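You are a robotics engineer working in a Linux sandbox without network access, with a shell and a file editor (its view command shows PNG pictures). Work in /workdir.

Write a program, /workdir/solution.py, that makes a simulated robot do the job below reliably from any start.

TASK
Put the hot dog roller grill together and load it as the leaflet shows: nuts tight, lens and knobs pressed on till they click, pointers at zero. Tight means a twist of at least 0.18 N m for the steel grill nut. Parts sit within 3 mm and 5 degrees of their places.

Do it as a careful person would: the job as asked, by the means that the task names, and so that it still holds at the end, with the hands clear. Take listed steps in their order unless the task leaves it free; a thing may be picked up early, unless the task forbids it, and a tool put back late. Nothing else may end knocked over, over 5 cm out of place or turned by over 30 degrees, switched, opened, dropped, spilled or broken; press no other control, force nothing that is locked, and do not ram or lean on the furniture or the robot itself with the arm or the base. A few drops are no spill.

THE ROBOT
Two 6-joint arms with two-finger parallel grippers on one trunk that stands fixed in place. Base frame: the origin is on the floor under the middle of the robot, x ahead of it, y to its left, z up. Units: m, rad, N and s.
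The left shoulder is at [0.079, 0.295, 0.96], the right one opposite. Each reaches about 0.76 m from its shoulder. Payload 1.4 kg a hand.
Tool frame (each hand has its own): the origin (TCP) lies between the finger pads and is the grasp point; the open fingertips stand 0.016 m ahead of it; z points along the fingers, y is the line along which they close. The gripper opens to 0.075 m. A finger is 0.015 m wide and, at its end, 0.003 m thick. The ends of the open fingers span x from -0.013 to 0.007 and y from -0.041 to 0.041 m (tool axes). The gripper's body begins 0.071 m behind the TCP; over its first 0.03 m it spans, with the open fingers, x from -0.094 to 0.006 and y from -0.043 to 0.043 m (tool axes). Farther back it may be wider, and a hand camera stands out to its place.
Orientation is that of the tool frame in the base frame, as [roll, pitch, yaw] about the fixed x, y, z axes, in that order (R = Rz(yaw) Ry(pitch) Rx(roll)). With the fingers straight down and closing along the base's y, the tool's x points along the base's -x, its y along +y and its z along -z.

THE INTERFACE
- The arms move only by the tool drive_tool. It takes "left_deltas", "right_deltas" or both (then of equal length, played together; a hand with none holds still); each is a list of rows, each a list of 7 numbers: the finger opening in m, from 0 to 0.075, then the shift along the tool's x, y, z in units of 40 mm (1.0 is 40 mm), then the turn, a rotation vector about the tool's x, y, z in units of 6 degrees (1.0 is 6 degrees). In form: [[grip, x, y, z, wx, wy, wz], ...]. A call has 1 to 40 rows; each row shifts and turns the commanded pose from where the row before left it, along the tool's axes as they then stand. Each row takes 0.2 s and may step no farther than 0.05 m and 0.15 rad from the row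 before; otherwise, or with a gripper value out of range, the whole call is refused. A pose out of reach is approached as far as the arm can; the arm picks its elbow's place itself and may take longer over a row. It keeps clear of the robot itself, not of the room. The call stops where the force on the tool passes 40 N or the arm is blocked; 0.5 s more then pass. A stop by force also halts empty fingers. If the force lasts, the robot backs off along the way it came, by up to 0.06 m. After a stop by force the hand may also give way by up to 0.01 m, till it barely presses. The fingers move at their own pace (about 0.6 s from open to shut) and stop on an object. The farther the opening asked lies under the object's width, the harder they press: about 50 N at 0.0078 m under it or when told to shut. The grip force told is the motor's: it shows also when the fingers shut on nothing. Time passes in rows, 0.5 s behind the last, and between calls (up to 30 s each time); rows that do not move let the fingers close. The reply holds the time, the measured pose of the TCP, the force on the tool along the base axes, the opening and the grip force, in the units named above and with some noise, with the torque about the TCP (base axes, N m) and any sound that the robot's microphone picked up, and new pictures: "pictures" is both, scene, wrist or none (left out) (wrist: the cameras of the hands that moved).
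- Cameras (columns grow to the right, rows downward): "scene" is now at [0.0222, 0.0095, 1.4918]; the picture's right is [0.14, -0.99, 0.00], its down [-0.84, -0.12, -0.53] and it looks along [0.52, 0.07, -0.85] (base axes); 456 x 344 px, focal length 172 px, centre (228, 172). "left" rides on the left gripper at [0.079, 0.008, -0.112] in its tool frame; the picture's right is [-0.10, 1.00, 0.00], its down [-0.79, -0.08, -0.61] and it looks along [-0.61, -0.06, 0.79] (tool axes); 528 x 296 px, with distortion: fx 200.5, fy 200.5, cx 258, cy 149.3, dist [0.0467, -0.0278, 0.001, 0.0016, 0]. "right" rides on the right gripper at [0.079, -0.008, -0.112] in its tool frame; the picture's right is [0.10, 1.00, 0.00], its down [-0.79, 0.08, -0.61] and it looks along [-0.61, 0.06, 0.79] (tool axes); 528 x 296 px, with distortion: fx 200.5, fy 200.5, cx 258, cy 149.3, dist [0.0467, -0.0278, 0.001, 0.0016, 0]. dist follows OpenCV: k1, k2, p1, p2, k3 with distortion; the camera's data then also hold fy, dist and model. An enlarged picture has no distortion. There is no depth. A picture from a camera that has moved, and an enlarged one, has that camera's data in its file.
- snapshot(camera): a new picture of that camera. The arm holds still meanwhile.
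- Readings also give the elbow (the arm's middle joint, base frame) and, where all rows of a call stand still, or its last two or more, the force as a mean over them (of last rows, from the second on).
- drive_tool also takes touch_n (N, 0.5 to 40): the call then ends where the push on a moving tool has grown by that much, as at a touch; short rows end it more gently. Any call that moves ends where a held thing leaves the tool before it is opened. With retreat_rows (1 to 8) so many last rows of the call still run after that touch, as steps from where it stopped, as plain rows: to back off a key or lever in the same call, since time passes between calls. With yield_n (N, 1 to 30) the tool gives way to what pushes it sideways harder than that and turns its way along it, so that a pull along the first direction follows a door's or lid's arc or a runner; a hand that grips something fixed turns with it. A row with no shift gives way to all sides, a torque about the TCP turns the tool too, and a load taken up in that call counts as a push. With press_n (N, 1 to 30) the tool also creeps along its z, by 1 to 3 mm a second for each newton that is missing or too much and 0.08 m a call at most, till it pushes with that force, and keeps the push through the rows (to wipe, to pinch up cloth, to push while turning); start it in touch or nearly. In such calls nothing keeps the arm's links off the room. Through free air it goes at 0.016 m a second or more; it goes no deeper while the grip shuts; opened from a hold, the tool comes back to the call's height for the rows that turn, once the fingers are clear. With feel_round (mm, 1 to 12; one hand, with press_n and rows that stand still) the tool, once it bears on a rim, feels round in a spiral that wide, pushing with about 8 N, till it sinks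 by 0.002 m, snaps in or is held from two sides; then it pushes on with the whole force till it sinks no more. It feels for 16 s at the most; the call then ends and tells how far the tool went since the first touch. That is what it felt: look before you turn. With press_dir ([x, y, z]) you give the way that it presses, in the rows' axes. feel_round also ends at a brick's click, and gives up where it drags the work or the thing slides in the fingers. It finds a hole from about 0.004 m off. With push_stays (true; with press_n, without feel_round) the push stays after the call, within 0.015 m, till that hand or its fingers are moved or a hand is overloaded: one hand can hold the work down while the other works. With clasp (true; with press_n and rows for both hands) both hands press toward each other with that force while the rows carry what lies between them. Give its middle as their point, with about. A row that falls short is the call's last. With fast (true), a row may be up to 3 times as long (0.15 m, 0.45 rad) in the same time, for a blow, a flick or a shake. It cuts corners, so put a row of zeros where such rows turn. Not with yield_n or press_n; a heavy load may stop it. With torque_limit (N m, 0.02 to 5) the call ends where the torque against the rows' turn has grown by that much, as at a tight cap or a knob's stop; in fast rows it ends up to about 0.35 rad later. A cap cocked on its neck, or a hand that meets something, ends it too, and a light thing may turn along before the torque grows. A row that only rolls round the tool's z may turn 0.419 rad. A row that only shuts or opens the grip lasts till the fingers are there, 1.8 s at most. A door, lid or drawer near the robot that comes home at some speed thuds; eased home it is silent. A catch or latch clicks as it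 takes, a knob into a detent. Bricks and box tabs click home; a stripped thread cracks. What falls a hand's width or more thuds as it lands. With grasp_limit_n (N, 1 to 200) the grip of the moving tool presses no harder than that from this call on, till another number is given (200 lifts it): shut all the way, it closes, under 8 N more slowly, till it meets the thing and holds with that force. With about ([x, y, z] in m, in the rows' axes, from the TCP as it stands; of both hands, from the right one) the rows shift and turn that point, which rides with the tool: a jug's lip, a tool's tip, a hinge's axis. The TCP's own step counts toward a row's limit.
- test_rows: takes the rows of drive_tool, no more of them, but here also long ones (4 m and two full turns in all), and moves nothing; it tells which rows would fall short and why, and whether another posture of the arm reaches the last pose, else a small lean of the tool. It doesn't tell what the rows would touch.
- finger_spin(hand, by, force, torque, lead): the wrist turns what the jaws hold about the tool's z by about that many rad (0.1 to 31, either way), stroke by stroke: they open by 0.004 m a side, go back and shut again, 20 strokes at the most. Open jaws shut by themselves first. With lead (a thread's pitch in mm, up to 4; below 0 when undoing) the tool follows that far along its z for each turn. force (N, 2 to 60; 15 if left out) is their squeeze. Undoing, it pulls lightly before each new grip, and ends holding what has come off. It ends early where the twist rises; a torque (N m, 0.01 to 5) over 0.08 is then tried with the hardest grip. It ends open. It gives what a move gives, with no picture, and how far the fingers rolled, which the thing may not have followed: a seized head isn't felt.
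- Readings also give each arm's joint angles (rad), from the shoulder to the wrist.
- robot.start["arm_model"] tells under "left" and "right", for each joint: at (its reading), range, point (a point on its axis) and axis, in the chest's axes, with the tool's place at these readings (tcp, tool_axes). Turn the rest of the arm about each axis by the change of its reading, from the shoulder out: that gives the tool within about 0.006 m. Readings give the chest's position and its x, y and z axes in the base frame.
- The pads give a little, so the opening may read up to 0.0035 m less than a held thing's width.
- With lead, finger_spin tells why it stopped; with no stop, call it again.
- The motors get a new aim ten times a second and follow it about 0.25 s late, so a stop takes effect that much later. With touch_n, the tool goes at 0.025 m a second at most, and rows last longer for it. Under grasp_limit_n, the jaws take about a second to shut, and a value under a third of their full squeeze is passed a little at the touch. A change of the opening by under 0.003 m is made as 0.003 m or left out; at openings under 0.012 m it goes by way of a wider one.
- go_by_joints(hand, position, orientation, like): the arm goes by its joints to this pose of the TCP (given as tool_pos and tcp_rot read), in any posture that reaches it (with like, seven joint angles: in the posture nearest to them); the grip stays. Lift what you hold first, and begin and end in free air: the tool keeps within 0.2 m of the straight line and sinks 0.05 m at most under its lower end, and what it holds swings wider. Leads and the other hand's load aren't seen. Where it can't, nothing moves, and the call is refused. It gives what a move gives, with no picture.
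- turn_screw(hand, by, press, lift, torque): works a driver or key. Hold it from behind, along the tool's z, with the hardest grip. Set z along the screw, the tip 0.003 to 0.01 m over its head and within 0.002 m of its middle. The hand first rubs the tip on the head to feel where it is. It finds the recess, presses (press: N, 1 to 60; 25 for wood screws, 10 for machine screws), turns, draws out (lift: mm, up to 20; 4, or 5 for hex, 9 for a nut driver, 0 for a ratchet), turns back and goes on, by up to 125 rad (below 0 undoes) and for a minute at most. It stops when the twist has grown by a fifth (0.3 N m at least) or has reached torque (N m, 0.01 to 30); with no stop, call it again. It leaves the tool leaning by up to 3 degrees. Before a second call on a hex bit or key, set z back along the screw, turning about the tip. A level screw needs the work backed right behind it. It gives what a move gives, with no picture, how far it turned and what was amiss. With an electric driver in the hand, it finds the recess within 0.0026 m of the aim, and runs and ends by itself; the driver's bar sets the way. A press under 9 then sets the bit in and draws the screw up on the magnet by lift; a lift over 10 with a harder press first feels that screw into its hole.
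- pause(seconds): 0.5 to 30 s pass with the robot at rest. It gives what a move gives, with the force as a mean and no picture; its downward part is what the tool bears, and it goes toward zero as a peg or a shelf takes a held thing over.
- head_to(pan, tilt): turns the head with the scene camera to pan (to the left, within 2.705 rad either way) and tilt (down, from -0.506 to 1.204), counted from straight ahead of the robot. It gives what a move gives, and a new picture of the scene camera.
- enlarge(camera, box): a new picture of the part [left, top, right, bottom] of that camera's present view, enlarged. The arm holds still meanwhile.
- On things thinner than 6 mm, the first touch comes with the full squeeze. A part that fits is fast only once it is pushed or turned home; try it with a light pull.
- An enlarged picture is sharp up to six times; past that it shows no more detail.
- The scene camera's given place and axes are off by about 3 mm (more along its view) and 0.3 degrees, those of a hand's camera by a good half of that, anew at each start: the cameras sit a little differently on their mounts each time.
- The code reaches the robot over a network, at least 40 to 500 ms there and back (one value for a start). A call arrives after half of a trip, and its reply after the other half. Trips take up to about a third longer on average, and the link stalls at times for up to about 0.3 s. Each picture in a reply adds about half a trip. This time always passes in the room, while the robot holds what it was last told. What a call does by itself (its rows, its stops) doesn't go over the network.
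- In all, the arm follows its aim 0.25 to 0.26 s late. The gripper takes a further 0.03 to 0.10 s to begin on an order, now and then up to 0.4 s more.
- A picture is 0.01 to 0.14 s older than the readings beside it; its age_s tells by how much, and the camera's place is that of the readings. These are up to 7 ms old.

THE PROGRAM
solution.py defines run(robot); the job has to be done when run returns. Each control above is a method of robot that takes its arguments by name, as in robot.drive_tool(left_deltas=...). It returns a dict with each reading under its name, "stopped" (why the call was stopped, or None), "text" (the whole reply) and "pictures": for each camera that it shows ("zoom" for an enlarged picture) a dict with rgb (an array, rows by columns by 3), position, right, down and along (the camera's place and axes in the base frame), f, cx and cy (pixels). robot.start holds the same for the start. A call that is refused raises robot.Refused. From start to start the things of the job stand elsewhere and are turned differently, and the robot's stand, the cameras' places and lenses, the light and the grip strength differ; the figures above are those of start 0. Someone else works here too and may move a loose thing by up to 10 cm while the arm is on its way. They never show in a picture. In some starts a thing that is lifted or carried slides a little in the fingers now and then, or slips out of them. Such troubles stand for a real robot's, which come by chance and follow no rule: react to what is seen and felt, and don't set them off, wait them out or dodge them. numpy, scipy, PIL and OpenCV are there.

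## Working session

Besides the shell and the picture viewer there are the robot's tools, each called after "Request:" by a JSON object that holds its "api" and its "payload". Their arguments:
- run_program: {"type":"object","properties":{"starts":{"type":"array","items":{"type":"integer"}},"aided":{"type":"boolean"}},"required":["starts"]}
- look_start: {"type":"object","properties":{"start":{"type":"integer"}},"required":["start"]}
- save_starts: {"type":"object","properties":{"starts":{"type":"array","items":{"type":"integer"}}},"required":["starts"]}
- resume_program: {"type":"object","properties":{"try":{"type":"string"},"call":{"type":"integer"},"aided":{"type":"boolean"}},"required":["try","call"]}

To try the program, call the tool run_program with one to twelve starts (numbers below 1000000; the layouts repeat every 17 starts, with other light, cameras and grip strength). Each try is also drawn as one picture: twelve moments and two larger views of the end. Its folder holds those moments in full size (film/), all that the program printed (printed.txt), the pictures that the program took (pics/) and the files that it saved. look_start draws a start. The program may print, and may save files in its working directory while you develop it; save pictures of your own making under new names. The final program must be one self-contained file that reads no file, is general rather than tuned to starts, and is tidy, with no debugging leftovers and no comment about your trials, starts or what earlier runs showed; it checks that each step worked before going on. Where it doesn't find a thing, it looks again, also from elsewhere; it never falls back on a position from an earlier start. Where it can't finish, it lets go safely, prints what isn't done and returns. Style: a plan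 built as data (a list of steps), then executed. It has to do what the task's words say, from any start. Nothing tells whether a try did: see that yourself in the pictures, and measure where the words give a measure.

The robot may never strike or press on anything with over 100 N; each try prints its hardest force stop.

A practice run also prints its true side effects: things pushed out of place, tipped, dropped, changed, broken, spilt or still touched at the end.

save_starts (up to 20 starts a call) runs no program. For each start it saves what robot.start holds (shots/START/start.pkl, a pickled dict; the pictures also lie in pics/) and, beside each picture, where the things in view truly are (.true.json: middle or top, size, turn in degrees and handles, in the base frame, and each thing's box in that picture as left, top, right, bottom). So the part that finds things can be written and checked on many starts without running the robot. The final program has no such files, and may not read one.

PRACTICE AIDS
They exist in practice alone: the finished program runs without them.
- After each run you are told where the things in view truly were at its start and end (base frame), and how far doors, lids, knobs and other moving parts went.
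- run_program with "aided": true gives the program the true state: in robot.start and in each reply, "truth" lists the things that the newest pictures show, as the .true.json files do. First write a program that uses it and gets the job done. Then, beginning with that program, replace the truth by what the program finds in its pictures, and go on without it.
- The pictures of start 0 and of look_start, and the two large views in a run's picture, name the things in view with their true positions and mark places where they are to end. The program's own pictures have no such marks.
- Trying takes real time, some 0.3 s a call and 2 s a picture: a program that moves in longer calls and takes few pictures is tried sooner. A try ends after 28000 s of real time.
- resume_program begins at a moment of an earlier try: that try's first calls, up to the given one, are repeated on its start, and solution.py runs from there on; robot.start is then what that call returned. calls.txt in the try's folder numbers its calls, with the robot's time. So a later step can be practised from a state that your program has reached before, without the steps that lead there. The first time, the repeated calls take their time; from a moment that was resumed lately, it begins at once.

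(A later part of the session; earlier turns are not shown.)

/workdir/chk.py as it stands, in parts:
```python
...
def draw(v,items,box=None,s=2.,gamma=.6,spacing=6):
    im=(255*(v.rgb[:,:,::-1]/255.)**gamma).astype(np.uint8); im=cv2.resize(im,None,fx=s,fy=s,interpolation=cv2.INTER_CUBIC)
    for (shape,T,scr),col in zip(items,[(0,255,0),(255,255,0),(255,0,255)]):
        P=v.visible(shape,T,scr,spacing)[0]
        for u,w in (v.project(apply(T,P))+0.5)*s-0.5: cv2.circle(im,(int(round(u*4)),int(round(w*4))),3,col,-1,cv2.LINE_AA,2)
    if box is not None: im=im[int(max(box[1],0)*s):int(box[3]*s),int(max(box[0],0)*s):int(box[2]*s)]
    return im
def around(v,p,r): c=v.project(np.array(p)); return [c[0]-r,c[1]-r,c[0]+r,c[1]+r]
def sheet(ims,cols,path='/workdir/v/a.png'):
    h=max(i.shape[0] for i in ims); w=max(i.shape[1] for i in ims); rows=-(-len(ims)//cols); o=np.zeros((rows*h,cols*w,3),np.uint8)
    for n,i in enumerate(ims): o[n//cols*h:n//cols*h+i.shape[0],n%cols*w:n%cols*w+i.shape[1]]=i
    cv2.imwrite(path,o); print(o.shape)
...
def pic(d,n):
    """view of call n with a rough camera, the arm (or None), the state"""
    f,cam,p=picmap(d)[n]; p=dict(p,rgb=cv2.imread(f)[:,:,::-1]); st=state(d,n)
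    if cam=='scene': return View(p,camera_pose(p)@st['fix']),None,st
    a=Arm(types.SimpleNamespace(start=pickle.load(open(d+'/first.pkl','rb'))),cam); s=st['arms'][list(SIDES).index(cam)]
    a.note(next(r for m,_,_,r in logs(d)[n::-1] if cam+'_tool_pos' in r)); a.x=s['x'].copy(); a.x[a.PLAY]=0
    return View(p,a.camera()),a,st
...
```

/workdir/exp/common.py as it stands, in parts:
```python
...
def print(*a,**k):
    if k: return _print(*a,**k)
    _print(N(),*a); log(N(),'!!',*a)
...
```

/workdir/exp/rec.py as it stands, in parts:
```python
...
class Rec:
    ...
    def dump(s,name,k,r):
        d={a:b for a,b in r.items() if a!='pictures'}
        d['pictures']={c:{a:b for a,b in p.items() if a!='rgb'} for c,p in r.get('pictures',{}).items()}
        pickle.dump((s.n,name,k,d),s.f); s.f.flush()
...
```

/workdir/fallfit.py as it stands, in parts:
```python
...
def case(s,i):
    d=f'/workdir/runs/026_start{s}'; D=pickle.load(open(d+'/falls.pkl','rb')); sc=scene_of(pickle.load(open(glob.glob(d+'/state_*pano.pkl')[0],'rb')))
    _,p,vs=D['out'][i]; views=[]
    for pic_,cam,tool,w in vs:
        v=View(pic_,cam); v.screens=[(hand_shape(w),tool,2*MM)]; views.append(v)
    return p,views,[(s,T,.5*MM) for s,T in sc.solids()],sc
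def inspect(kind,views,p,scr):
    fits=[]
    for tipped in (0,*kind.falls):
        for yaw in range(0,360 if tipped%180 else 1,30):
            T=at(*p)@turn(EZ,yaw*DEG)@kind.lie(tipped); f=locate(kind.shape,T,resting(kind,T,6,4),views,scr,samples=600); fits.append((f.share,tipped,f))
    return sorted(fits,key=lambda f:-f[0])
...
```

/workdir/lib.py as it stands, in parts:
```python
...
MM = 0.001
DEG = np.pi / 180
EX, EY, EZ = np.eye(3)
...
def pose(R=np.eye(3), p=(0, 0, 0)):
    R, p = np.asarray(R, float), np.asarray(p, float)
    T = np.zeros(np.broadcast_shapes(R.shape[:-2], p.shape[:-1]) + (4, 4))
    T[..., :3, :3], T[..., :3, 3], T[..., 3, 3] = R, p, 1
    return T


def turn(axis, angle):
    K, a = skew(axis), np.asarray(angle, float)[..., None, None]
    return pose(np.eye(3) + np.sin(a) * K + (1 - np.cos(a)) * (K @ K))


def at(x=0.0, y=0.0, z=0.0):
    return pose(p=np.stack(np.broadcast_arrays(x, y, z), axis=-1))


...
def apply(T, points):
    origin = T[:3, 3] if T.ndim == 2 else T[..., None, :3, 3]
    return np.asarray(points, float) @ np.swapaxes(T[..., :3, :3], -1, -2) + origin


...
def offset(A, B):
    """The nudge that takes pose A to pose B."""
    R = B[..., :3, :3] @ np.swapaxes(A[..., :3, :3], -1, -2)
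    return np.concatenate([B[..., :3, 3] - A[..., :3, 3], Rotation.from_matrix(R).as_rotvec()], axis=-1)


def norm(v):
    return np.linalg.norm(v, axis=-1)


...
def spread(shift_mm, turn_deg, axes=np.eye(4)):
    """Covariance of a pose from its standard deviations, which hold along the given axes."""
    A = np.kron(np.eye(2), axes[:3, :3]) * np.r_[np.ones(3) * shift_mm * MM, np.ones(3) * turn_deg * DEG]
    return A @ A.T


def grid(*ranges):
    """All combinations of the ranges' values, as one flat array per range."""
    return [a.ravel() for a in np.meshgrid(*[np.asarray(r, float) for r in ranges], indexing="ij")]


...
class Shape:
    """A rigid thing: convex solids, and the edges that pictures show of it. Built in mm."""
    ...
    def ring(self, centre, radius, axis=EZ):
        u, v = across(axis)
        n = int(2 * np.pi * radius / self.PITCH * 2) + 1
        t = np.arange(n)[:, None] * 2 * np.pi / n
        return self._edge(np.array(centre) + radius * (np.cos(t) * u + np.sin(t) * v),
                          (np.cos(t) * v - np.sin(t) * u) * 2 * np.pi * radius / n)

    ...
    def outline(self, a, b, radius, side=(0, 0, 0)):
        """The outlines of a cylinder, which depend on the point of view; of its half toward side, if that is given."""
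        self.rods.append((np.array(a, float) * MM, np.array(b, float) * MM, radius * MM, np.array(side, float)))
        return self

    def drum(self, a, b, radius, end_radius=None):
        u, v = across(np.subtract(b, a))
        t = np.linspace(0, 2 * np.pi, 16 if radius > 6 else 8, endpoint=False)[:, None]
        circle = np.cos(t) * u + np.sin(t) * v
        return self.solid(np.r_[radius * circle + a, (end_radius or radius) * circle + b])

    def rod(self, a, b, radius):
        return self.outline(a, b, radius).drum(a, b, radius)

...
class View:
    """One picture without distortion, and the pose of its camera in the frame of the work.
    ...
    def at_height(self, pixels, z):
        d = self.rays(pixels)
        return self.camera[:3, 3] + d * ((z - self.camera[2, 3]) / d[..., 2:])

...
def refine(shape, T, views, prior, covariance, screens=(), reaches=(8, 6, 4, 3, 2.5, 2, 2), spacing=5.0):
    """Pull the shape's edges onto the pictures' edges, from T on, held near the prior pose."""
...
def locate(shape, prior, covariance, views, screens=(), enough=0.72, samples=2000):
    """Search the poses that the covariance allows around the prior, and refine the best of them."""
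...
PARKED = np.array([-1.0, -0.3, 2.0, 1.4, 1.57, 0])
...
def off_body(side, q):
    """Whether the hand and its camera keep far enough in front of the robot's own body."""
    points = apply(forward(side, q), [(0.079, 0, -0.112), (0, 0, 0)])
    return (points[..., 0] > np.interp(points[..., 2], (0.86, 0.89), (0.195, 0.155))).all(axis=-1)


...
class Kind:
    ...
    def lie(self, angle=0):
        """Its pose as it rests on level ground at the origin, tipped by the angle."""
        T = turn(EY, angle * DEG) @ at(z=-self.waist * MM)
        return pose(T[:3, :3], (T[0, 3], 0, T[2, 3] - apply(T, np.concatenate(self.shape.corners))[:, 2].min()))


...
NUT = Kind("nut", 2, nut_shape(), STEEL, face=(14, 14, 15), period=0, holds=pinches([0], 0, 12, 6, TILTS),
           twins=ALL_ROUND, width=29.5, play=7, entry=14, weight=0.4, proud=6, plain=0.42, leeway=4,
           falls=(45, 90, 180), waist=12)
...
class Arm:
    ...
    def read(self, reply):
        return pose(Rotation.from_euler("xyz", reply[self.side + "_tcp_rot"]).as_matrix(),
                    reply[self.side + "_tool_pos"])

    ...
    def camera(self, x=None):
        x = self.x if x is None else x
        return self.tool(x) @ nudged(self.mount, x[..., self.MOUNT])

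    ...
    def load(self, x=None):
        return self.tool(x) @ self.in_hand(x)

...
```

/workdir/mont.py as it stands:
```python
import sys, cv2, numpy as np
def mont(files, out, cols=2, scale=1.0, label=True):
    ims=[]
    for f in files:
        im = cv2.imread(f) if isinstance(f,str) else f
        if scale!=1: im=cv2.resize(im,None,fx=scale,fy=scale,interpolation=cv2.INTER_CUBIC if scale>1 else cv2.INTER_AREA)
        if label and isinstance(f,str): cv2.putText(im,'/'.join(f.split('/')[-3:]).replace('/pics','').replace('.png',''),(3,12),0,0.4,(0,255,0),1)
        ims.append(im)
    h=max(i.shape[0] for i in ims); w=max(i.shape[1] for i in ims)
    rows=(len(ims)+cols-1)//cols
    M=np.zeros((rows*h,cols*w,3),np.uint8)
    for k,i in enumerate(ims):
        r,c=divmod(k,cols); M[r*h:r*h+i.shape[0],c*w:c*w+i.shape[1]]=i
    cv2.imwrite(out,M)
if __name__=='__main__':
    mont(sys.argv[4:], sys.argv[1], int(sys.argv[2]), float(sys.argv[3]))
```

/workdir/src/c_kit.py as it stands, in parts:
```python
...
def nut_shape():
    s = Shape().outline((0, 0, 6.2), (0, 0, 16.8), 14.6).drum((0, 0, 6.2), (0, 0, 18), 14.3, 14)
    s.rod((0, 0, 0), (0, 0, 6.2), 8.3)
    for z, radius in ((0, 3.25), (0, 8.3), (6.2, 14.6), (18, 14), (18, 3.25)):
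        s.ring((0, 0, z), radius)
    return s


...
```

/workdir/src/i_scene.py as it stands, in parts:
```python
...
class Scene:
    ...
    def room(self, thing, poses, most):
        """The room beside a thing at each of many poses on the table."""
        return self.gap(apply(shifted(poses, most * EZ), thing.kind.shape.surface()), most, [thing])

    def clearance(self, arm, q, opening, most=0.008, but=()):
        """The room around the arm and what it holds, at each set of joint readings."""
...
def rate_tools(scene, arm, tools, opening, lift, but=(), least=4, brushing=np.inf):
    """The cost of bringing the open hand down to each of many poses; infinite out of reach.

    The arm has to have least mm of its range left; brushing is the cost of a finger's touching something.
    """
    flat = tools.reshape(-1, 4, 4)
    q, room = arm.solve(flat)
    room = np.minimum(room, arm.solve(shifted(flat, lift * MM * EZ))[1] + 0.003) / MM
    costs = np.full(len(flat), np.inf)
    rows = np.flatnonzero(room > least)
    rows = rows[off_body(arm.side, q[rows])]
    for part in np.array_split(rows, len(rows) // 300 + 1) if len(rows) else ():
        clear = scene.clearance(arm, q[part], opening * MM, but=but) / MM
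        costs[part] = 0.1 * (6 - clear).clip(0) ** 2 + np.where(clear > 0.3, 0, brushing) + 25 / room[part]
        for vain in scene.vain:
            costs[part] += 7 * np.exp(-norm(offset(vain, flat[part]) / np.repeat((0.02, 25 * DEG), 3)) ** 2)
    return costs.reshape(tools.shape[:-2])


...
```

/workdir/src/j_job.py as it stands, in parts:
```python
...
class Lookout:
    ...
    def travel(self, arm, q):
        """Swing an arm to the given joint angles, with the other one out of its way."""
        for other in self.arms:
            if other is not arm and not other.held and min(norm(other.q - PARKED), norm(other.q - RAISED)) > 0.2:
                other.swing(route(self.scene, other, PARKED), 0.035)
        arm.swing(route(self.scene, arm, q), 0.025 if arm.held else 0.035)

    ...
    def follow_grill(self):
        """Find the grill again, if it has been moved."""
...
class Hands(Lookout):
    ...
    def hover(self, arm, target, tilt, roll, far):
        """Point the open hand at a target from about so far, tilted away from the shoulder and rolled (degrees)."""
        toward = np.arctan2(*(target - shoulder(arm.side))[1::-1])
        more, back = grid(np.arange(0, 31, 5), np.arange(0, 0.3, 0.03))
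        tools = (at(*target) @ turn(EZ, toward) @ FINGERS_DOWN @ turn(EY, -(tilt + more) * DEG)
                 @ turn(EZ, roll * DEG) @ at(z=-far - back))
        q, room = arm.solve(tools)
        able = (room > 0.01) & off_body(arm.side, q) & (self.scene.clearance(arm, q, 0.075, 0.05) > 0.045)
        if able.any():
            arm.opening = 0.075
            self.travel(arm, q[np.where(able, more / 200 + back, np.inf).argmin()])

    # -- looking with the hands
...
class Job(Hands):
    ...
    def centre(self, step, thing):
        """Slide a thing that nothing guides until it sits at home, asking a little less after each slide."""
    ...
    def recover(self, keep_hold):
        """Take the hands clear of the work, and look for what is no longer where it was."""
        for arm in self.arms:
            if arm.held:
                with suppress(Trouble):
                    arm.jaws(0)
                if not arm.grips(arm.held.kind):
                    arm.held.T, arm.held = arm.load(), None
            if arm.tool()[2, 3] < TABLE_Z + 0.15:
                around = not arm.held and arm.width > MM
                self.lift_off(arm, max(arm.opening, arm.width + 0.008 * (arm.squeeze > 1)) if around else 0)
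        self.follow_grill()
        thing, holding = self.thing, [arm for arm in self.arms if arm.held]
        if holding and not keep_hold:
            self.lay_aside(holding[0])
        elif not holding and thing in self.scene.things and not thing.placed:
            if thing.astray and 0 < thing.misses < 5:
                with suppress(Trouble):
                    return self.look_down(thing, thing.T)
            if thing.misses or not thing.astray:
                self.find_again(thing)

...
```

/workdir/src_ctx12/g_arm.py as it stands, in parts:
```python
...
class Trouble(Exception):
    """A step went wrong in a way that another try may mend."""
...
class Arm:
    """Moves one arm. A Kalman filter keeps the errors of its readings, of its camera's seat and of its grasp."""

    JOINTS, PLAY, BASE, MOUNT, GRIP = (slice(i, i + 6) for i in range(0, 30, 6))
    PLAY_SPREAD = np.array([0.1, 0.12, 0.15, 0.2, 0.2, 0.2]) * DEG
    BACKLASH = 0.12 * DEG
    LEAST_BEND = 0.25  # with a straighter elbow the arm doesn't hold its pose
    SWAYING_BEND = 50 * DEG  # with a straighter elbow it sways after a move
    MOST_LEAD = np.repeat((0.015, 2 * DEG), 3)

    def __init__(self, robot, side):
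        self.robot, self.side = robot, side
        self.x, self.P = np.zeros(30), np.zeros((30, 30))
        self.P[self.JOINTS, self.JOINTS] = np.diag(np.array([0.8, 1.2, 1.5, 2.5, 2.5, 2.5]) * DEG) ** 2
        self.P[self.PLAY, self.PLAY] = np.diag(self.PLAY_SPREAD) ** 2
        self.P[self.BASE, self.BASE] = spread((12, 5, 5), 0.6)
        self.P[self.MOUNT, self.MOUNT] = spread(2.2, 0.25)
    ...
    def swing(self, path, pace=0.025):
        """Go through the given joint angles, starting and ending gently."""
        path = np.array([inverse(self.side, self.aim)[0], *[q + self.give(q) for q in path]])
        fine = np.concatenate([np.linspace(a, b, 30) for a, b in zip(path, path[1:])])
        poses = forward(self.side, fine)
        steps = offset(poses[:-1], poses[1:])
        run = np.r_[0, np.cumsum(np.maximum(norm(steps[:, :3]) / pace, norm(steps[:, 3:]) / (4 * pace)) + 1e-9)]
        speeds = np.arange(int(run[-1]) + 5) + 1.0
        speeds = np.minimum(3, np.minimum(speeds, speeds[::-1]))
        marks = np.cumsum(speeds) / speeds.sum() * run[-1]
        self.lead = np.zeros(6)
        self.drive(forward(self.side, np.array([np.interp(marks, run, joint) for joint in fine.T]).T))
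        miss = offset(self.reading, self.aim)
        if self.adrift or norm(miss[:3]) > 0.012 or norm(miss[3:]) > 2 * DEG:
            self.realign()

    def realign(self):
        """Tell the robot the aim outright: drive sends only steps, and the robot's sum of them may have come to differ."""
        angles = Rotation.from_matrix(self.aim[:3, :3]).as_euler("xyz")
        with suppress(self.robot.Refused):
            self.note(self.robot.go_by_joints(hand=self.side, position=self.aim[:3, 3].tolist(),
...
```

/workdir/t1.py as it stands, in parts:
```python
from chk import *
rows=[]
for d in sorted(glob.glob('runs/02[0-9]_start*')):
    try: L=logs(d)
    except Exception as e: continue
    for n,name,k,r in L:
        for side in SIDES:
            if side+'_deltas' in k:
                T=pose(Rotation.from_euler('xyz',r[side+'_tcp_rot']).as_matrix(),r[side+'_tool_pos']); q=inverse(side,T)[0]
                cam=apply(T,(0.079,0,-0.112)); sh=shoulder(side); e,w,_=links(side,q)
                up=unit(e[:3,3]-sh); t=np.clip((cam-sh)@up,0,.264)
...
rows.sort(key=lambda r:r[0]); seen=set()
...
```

```bash
cd /workdir; sed -i "s/if side+'_deltas' in k:/if side+'_deltas' in k and side+'_tcp_rot' in r:/" t1.py; python3 t1.py | cut -c1-140 | head -70
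```

```text
82 82 029_start5 85 r [ 141. -298.  974.] [ 166. -410.  900.] [-63. -49. 154.  48.  83.  33.] False
82 82 029_start5 132 r [ 141. -298.  974.] [ 167. -410.  900.] [-62. -49. 154.  48.  84.  33.] False
82 82 029_start5 107 r [ 141. -299.  974.] [ 167. -411.  900.] [-61. -48. 154.  48.  84.  33.] False
83 83 029_start5 131 r [ 141. -298.  974.] [ 167. -410.  899.] [-62. -48. 154.  48.  83.  33.] False
83 83 029_start5 108 r [ 142. -299.  974.] [ 167. -411.  900.] [-61. -48. 154.  48.  84.  33.] False
83 83 029_start5 83 r [ 142. -298.  974.] [ 167. -410.  898.] [-62. -48. 154.  48.  83.  34.] False
92 92 024_start49 713 r [ 144. -295.  923.] [ 248. -298.  834.] [  0. -13. 150.  28.  90.   2.] False
93 93 024_start49 741 r [ 146. -291.  927.] [ 250. -288.  837.] [  3. -13. 149.  30.  90.   2.] False
93 93 024_start49 698 r [ 147. -297.  929.] [ 250. -301.  838.] [ -1. -12. 149.  30.  90.   2.] False
93 93 024_start49 756 r [ 148. -290.  931.] [ 250. -287.  839.] [  2. -12. 148.  31.  89.   3.] False
94 94 024_start49 726 r [ 148. -291.  931.] [ 251. -289.  840.] [  3. -12. 148.  31.  90.   2.] False
94 94 024_start49 667 r [ 144. -274.  924.] [ 241. -275.  828.] [  8.  -9. 149.  30.  92.   7.] False
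99 99 024_start49 770 r [ 158. -287.  962.] [ 258. -285.  868.] [  1. -13. 141.  40.  87.   4.] False
101 101 024_start49 681 r [ 152. -260.  961.] [ 249. -271.  864.] [  9. -11. 141.  41.  94.  13.] False
102 102 024_start49 657 r [ 146. -288.  907.] [ 248. -285.  816.] [  4.  -8. 152.  23.  91.   3.] False
107 107 024_start49 686 r [ 148. -291.  900.] [ 252. -289.  811.] [  3.  -7. 152.  21.  90.   2.] False
108 108 024_start49 469 r [ 135. -357.  908.] [ 219. -356.  800.] [-15.   1. 149.  27.  90. -17.] False
108 108 024_start49 754 r [ 147. -289.  898.] [ 250. -287.  807.] [  3.  -6. 153.  20.  90.   3.] False
108 108 020_start22 611 r [ 154. -326.  912.] [ 240. -331.  806.] [ -9.   2. 146.  28.  90.  -6.] False
111 111 020_start22 620 r [ 156. -319.  907.] [ 240. -325.  799.] [ -7.   4. 146.  27.  90.  -3.] False
115 115 024_start49 459 r [ 142. -364.  911.] [ 229. -363.  805.] [-16.   1. 148.  28.  90. -19.] False
118 118 029_start5 52 r [ 178. -304.  970.] [ 230. -406.  895.] [-46. -35. 152.  35.  82.  38.] False
119 119 024_start49 366 r [ 159. -244.  926.] [ 215. -207.  806.] [ 31.  11. 138.  37.  89.  -2.] False
120 120 024_start49 372 r [ 156. -244.  913.] [ 211. -208.  793.] [ 31.  13. 139.  34.  89.  -1.] False
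126 126 020_start22 529 r [ 155. -230.  915.] [ 217. -211.  795.] [ 26.  14. 138.  35.  88.  10.] False
126 126 020_start22 524 r [ 160. -231.  926.] [ 223. -212.  806.] [ 25.  12. 136.  38.  88.   9.] False
127 127 024_start49 624 r [ 137. -389.  910.] [ 219. -404.  802.] [-28.   5. 144.  28.  90. -20.] False
128 128 024_start49 618 r [ 140. -391.  921.] [ 225. -407.  814.] [-28.   2. 143.  31.  91. -20.] False
131 101 021_start36 214 l [ 126.  301. 1073.] [223. 322. 978.] [ -6. -25. 123.  70.  92.   4.] False
131 131 029_start5 49 r [ 189. -299.  937.] [ 241. -401.  861.] [-42. -29. 157.  24.  84.  42.] True
141 141 024_start49 21 r [ 193. -253.  965.] [ 290. -334.  914.] [-23. -42. 157.  22.  80.  46.] False
147 147 024_start49 643 r [ 206. -294.  943.] [ 315. -290.  860.] [  2.  -4. 136.  30.  90.   0.] False
147 129 020_start22 157 r [ 143. -359. 1066.] [ 234. -424.  987.] [-36. -21. 120.  62.  89.   0.] False
148 129 020_start22 190 r [ 144. -360. 1066.] [ 234. -426.  986.] [-36. -21. 120.  62.  90.   0.] False
148 130 020_start22 124 r [ 144. -360. 1067.] [ 234. -425.  987.] [-36. -21. 120.  62.  90.   0.] False
152 150 024_start49 503 r [ 208. -325.  986.] [ 312. -346.  900.] [-10.  -6. 128.  42.  91.   1.] False
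153 151 021_start36 379 l [143. 426. 935.] [192. 474. 816.] [-50.  15. 129.  41.  92.  -7.] False
153 151 024_start49 541 r [ 208. -327.  987.] [ 314. -347.  902.] [-10.  -6. 128.  42.  91.  -0.] False
153 152 024_start49 578 r [ 208. -327.  987.] [ 314. -347.  902.] [-10.  -6. 128.  42.  91.  -0.] False
153 153 024_start49 539 r [ 210. -330.  946.] [ 317. -350.  863.] [-11.  -3. 134.  31.  90.  -1.] False
153 153 020_start22 515 r [ 197. -241.  926.] [ 235. -186.  806.] [ 39.  15. 132.  38.  93. -18.] False
155 155 024_start49 604 r [ 211. -330.  939.] [ 319. -350.  857.] [-10.  -2. 135.  29.  90.  -1.] False
155 155 024_start49 489 r [ 211. -332.  938.] [ 318. -350.  856.] [-10.  -2. 135.  28.  90.  -2.] False
156 156 024_start49 566 r [ 211. -331.  939.] [ 318. -351.  856.] [-11.  -1. 135.  29.  90.  -1.] False
157 155 021_start36 181 l [183. 394. 935.] [232. 446. 818.] [-40.  16. 127.  41.  91.   4.] False
159 152 021_start36 804 l [117. 448. 966.] [168. 499. 849.] [-58.  11. 125.  48.  91. -13.] False
159 158 021_start36 386 l [147. 428. 922.] [194. 478. 804.] [-51.  18. 129.  38.  92.  -6.] False
160 160 029_start5 163 r [ 154. -427.  941.] [ 260. -409.  856.] [-18. -18. 151.  24.  94. -46.] False

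131 131 029_start5 49 r [ 189. -299.  937.] [ 241. -401.  861.] [-42. -29. 157.  24.  84.  42.] True
```

```bash
cd /workdir; ls runs/029_start{0,5,7}/o_*lie* ; tail -3 runs/029_start0/trace.txt | cut -c1-150; tail -3 runs/029_start7/trace.txt | cut -c1-150;  python3 mont.py v/a.png 4 0.5 runs/029_start5/o_0164_lie?.jpg $(ls runs/029_start0/o_*lie* | tail -2) $(ls runs/029_start7/o_*lie* | tail -2) runs/029_start5/o_0080_lie?.jpg
```

```text
runs/029_start0/o_0043_lie0.jpg
runs/029_start0/o_0043_lie1.jpg
runs/029_start0/o_0091_lie0.jpg
runs/029_start0/o_0091_lie1.jpg
runs/029_start0/o_0132_lie0.jpg
runs/029_start0/o_0132_lie1.jpg
runs/029_start5/o_0056_lie0.jpg
runs/029_start5/o_0056_lie1.jpg
runs/029_start5/o_0080_lie0.jpg
runs/029_start5/o_0080_lie1.jpg
runs/029_start5/o_0092_lie0.jpg
runs/029_start5/o_0092_lie1.jpg
runs/029_start5/o_0104_lie0.jpg
runs/029_start5/o_0104_lie1.jpg
runs/029_start5/o_0116_lie0.jpg
runs/029_start5/o_0116_lie1.jpg
runs/029_start5/o_0128_lie0.jpg
runs/029_start5/o_0128_lie1.jpg
runs/029_start5/o_0164_lie0.jpg
runs/029_start5/o_0164_lie1.jpg
runs/029_start7/o_0070_lie0.jpg
runs/029_start7/o_0070_lie1.jpg
#129  swing l q [46 22 111 26 90 -53] miss [0.9 -2.6 0.3 0.1 -0.3 -0.7] t 260
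#131  swing l q [34 22 111 26 86 55] miss [1.7 0.0 0.3 -0.1 -0.1 0.3] t 265
#132   lie share 0.38 n 309 tip 180
#67  swing r q [35 23 108 27 87 52] miss [-0.1 2.1 0.4 0.3 0.1 0.2] t 128
#69  swing r q [46 24 116 13 91 -56] miss [-1.1 -0.9 -0.9 -0.2 -0.1 0.6] t 133
#70   lie share 0.32 n 324 tip 180
```

View /workdir/v/a.png

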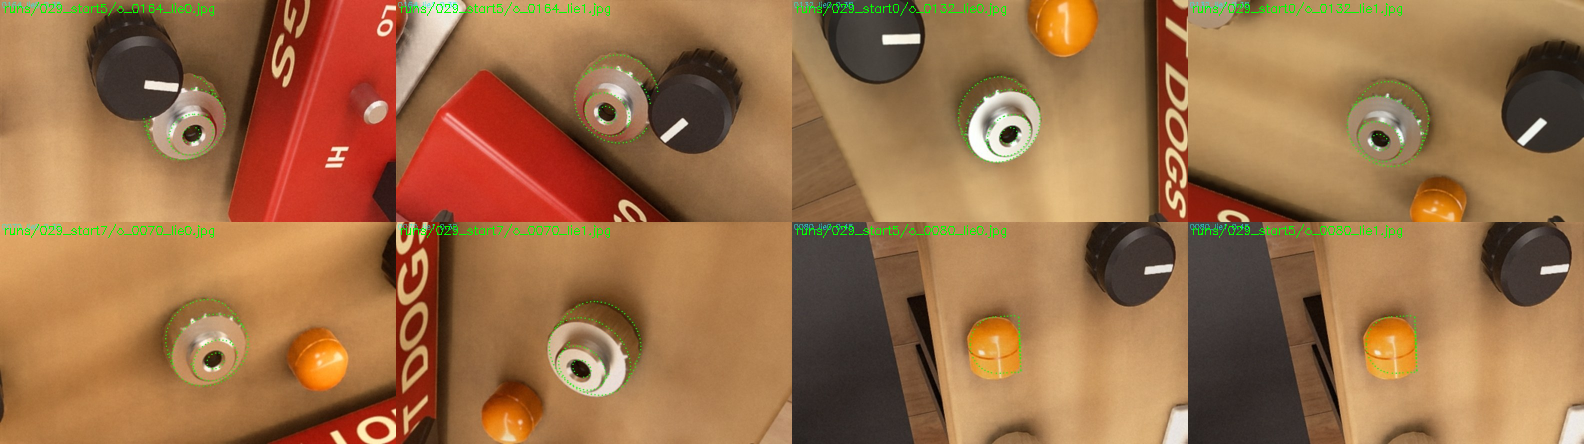

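```bash
cd /workdir; cat > t1.py <<'EOF'
from chk import *
out=[];ims=[]
for s,ns in ((0,(130,132)),(7,(68,70)),(5,(162,164))):
    d=f'runs/029_start{s}'; vs=[]
    for n in ns:
        v,a,st=pic(d,n); vs.append(v)
    p=np.mean([v.at_height(v.centre,0.75) for v in vs],axis=0)
    import re
    m=re.findall(r'>> inspect nut \[(\S+) (\S+) ',open(d+'/trace.txt').read())[-1]; p=np.array([float(m[0])*MM,float(m[1])*MM,.74])
    for v in vs:
        T=at(*p)@NUT.lie(180); f=locate(NUT.shape,T,spread((12,12,4),1),[v],samples=4000,enough=1); print(s,f.share,f.count,f.T[:3,3]*1e3)
        out.append((dict(rgb=v.rgb,f=v.f,cx=v.centre[0]+.5,cy=v.centre[1]+.5),v.camera,f.T))
        ims.append(draw(v,[(NUT.shape,f.T,[])],around(v,apply(f.T,(0,0,.009)),72),3.6,1.,5))
pickle.dump(out,open('/tmp/flip.pkl','wb')); sheet(ims,3)
EOF
python3 t1.py
```

```text
0 0.6139468344675892 150 [403.83   7.48 752.66]
0 0.5078779467551037 147 [407.73  11.82 751.62]
7 0.5300836957545585 152 [408.18  -3.09 750.94]
7 0.5866977864926232 162 [404.94   1.74 753.62]
5 0.5387011535817239 149 [ 286.58 -428.35  751.14]
5 0.4515007745747127 158 [ 283.62 -423.71  757.04]
(1038, 1557, 3)
```

View /workdir/v/a.png

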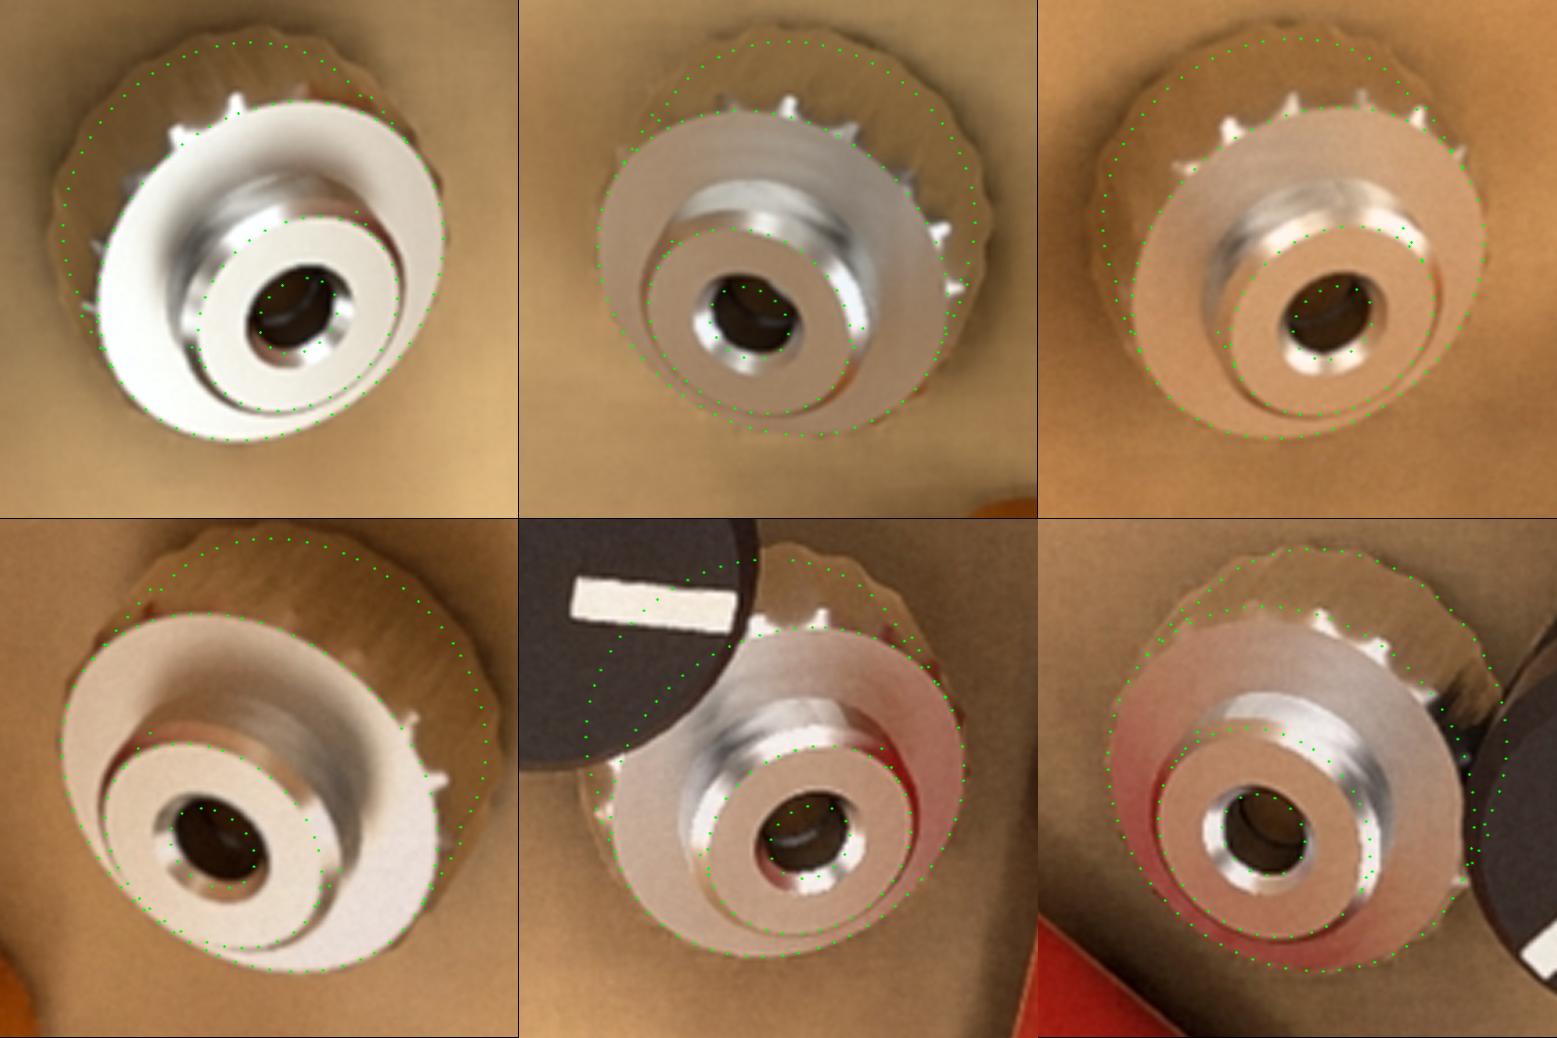

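```bash
cd /workdir; cat > t1.py <<'EOF'
from fallfit import *
D=pickle.load(open('/tmp/flip.pkl','rb')); V=[(View(p,c),T) for p,c,T in D][:4]
def mk(z1=6.2,r1=14.6,r2=8.3,r3=3.25,z3=0,rh=8.3,r4=0):
    s=Shape().outline((0,0,6.2),(0,0,16.8),14.6).drum((0,0,z1),(0,0,18),min(14.3,r1),14); s.outline((0,0,1),(0,0,z1),rh).drum((0,0,0),(0,0,z1),r2)
    for z,r in ((z3,r3),(0,r2),(z1,r1),(18,14),(18,3.25))+(((16.8,r4),) if r4 else ()): s.ring((0,0,z),r)
    return s
def start(v,T):
    c=apply(T,(0,0,.004)); ray=c-v.camera[:3,3]; c=c+ray*(0.754-c[2])/ray[2]; return at(c[0],c[1],.74)@turn(EZ,0)@pose(turn(EY,np.pi)[:3,:3],(0,0,.018))
S0=[start(v,T) for v,T in V]
side=[]
for s,i in ((0,1),(7,0),(7,1),(10,1)):
    p,views,scr,sc=case(s,i); side.append((views[1:],inspect(NUT,views[1:],p,scr)[0][2].T))
def score(**k):
    sh=mk(**k); a=[refine(sh,T,[v],T,spread((3,3,.7),.3)).share for (v,_),T in zip(V,S0)]; b=[refine(sh,T,[v],T,spread(2,2)).share for vs,T in side for v in vs]; return np.mean(a),np.mean(b)
P=dict(z1=6.2,r1=14.6,r2=8.3,r3=3.25,z3=0,rh=8.3,r4=0); print(score(**P))
for it in range(2):
  for k,vals in (('r1',(13.4,13.7,14,14.3,14.6)),('r2',(7.7,8,8.3,8.6)),('r3',(3.25,3.6,4,4.25,4.5)),('z1',(5.4,5.7,6,6.2,6.5)),('rh',(8.3,8.7,9,9.3))):
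    R=[(score(**{**P,k:x}),x) for x in vals]; P[k]=max(R,key=lambda r:sum(r[0]))[1]; print(k,[(x,np.round(r,2).tolist()) for r,x in R])
print(P)
EOF
python3 t1.py
```

```text
(np.float64(0.42431142763720187), np.float64(0.5889785210436699))
r1 [(13.4, [0.38, 0.54]), (13.7, [0.41, 0.56]), (14, [0.49, 0.59]), (14.3, [0.49, 0.59]), (14.6, [0.42, 0.59])]
r2 [(7.7, [0.47, 0.58]), (8, [0.52, 0.59]), (8.3, [0.49, 0.59]), (8.6, [0.45, 0.59])]
r3 [(3.25, [0.52, 0.59]), (3.6, [0.51, 0.59]), (4, [0.56, 0.61]), (4.25, [0.59, 0.61]), (4.5, [0.57, 0.62])]
z1 [(5.4, [0.57, 0.61]), (5.7, [0.61, 0.64]), (6, [0.61, 0.64]), (6.2, [0.59, 0.61]), (6.5, [0.54, 0.57])]
rh [(8.3, [0.61, 0.64]), (8.7, [0.62, 0.64]), (9, [0.62, 0.65]), (9.3, [0.61, 0.64])]
r1 [(13.4, [0.39, 0.58]), (13.7, [0.47, 0.61]), (14, [0.66, 0.65]), (14.3, [0.62, 0.65]), (14.6, [0.46, 0.61])]
r2 [(7.7, [0.64, 0.63]), (8, [0.66, 0.65]), (8.3, [0.58, 0.64]), (8.6, [0.58, 0.61])]
r3 [(3.25, [0.6, 0.62]), (3.6, [0.59, 0.63]), (4, [0.63, 0.64]), (4.25, [0.66, 0.65]), (4.5, [0.62, 0.65])]
z1 [(5.4, [0.59, 0.6]), (5.7, [0.65, 0.64]), (6, [0.66, 0.65]), (6.2, [0.63, 0.63]), (6.5, [0.58, 0.57])]
rh [(8.3, [0.64, 0.64]), (8.7, [0.65, 0.64]), (9, [0.66, 0.65]), (9.3, [0.64, 0.64])]
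{'z1': 6, 'r1': 14, 'r2': 8, 'r3': 4.25, 'z3': 0, 'rh': 9, 'r4': 0}
```

```bash
cd /workdir; cat > t1.py <<'EOF'
from fallfit import *
def mk(extra=(),z1=6,r1=14):
    s=Shape().outline((0,0,7.2),(0,0,16.8),14.6).drum((0,0,6),(0,0,18),14); s.outline((0,0,1),(0,0,6),9).drum((0,0,0),(0,0,6),8,8.6)
    for z,r in ((0,4.25),(0,8),(z1,r1),(18,14),(18,3.25))+extra: s.ring((0,0,z),r)
    return s
M={'old':NUT.shape,'new':mk(),'new+':mk(((7.2,14.6),)),'mid':mk((),6.2,14.25)}
R={k:[] for k in M}
for f in glob.glob('runs/02[0-4]_start*/chk_*.pkl'):
    if pickle.load(open(f,'rb'))[0]!='nut': continue
    c=load(f); v=c.views[0]
    for k,sh in M.items():
        t=locate(sh,c.prior,spread((2,2,3),1),[v],c.screens,enough=1); R[k].append([t.share,*offset(c.prior,t.T)[:3]*1e3])
for k in M: print(k,len(R[k]),np.mean(R[k],axis=0),np.std(R[k],axis=0))
D=pickle.load(open('/tmp/flip.pkl','rb')); V=[(View(p,c),T) for p,c,T in D]
def start(v,T):
    c=apply(T,(0,0,.004)); ray=c-v.camera[:3,3]; c=c+ray*(0.754-c[2])/ray[2]; return at(c[0],c[1],.74)@pose(turn(EY,np.pi)[:3,:3],(0,0,.018))
for k,sh in M.items(): print(k,[round(refine(sh,start(v,T),[v],start(v,T),spread((3,3,.7),.3)).share,2) for v,T in V])
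EOF
python3 t1.py
```

```text
old 38 [ 0.61 -0.32 -0.03  0.05] [0.05 0.6  0.32 0.79]
new 38 [ 0.63 -0.82 -0.09  0.47] [0.05 0.73 0.48 0.64]
new+ 38 [ 0.56 -1.1  -0.14  0.71] [0.05 0.8  0.6  0.69]
mid 38 [ 0.63 -0.74 -0.04  0.37] [0.05 0.69 0.39 0.61]
old [np.float64(0.44), np.float64(0.4), np.float64(0.4), np.float64(0.47), np.float64(0.37), np.float64(0.43)]
new [np.float64(0.68), np.float64(0.6), np.float64(0.64), np.float64(0.73), np.float64(0.57), np.float64(0.63)]
new+ [np.float64(0.58), np.float64(0.51), np.float64(0.55), np.float64(0.62), np.float64(0.53), np.float64(0.57)]
mid [np.float64(0.7), np.float64(0.56), np.float64(0.59), np.float64(0.65), np.float64(0.56), np.float64(0.59)]
```

```bash
cd /workdir; python3 - <<'EOF'
import sys; sys.path.insert(0,'/tmp'); from ed import sub
sub('c_kit.py','''    s = Shape().outline((0, 0, 6.2), (0, 0, 16.8), 14.6).drum((0, 0, 6.2), (0, 0, 18), 14.3, 14)
    s.rod((0, 0, 0), (0, 0, 6.2), 8.3)
    for z, radius in ((0, 3.25), (0, 8.3), (6.2, 14.6), (18, 14), (18, 3.25)):
''','''    s = Shape().outline((0, 0, 7.2), (0, 0, 16.8), 14.6).drum((0, 0, 6.2), (0, 0, 18), 14.25, 14)
    s.outline((0, 0, 1), (0, 0, 6), 9).drum((0, 0, 0), (0, 0, 6.2), 8, 8.6)
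    for z, radius in ((0, 4.25), (0, 8), (6.2, 14.25), (18, 14), (18, 3.25)):
''')
sub('j_job.py','''        more, back = grid(np.arange(0, 31, 5), np.arange(0, 0.3, 0.03))
''','''        more, back = grid(np.arange(-45, 31, 5), np.arange(0, 0.3, 0.03))
''')
sub('j_job.py','''        able = (room > 0.01) & off_body(arm.side, q) & (self.scene.clearance(arm, q, 0.075, 0.05) > 0.045)
        if able.any():
            arm.opening = 0.075
            self.travel(arm, q[np.where(able, more / 200 + back, np.inf).argmin()])
''','''        able = (room > 0.01) & off_body(arm.side, q) & (q[:, 2] < Arm.TIGHT_BEND)
        able &= self.scene.clearance(arm, q, 0.075, 0.05) > 0.045
        if able.any():
            arm.opening = 0.075
            self.travel(arm, q[np.where(able, np.abs(more) / 200 + back, np.inf).argmin()])
''')
sub('g_arm.py','''    MOST_LEAD =''','''    TIGHT_BEND = 145 * DEG  # with the elbow bent further, the hand may be in the shoulder's way
    MOST_LEAD =''')
sub('g_arm.py','''            self.realign()

''','''            self.realign()
        if norm(offset(self.reading, self.aim)[:3]) > 0.04:
            self.aim, self.adrift = self.reading, True
            raise Trouble(f"the {self.side} arm doesn't get where it should")

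''')
sub('j_job.py','''        self.follow_grill()
        thing, holding''','''            if arm.adrift and not arm.held:
                self.travel(arm, PARKED)
        self.follow_grill()
        thing, holding''')
sub('i_scene.py','''+ 25 / room[part]
''','''+ 25 / room[part]
        costs[part] += ((q[part, 2] - Arm.TIGHT_BEND).clip(0) / (6 * DEG)) ** 2
''')
EOF
grep -n "adrift" src/*.py; sh mk.sh e13; timeout 500 python3 mock2.py 5 "lens,drip,left nut"; sh mk.sh e17
```

```text
src/g_arm.py:31:        self.sounds, self.adrift = "", False
src/g_arm.py:143:                self.aim, self.lead, self.adrift = self.reading, np.zeros(6), True
src/g_arm.py:176:        if self.adrift or norm(miss[:3]) > 0.012 or norm(miss[3:]) > 2 * DEG:
src/g_arm.py:179:            self.aim, self.adrift = self.reading, True
src/g_arm.py:188:            self.adrift = False
src/j_job.py:634:            if arm.adrift and not arm.held:
146
#2 !! [1, 4, 2, 5, 2, 2, 1, 1]
#105 !! END t 147 cpu 5
54
#2 [1, 4, 2, 5, 2, 2, 1, 1]
#105 END t 147 cpu 5
```

```bash
cd /workdir; python3 - <<'EOF'
import sys; sys.path.insert(0,'/tmp'); from ed import sub
sub('g_arm.py','''            self.aim, self.adrift = self.reading, True
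            raise Trouble(f"the {self.side} arm''','''            self.adrift = True
            raise Trouble(f"the {self.side} arm''')
EOF
sh mk.sh e17
```

```text
(no output)
```

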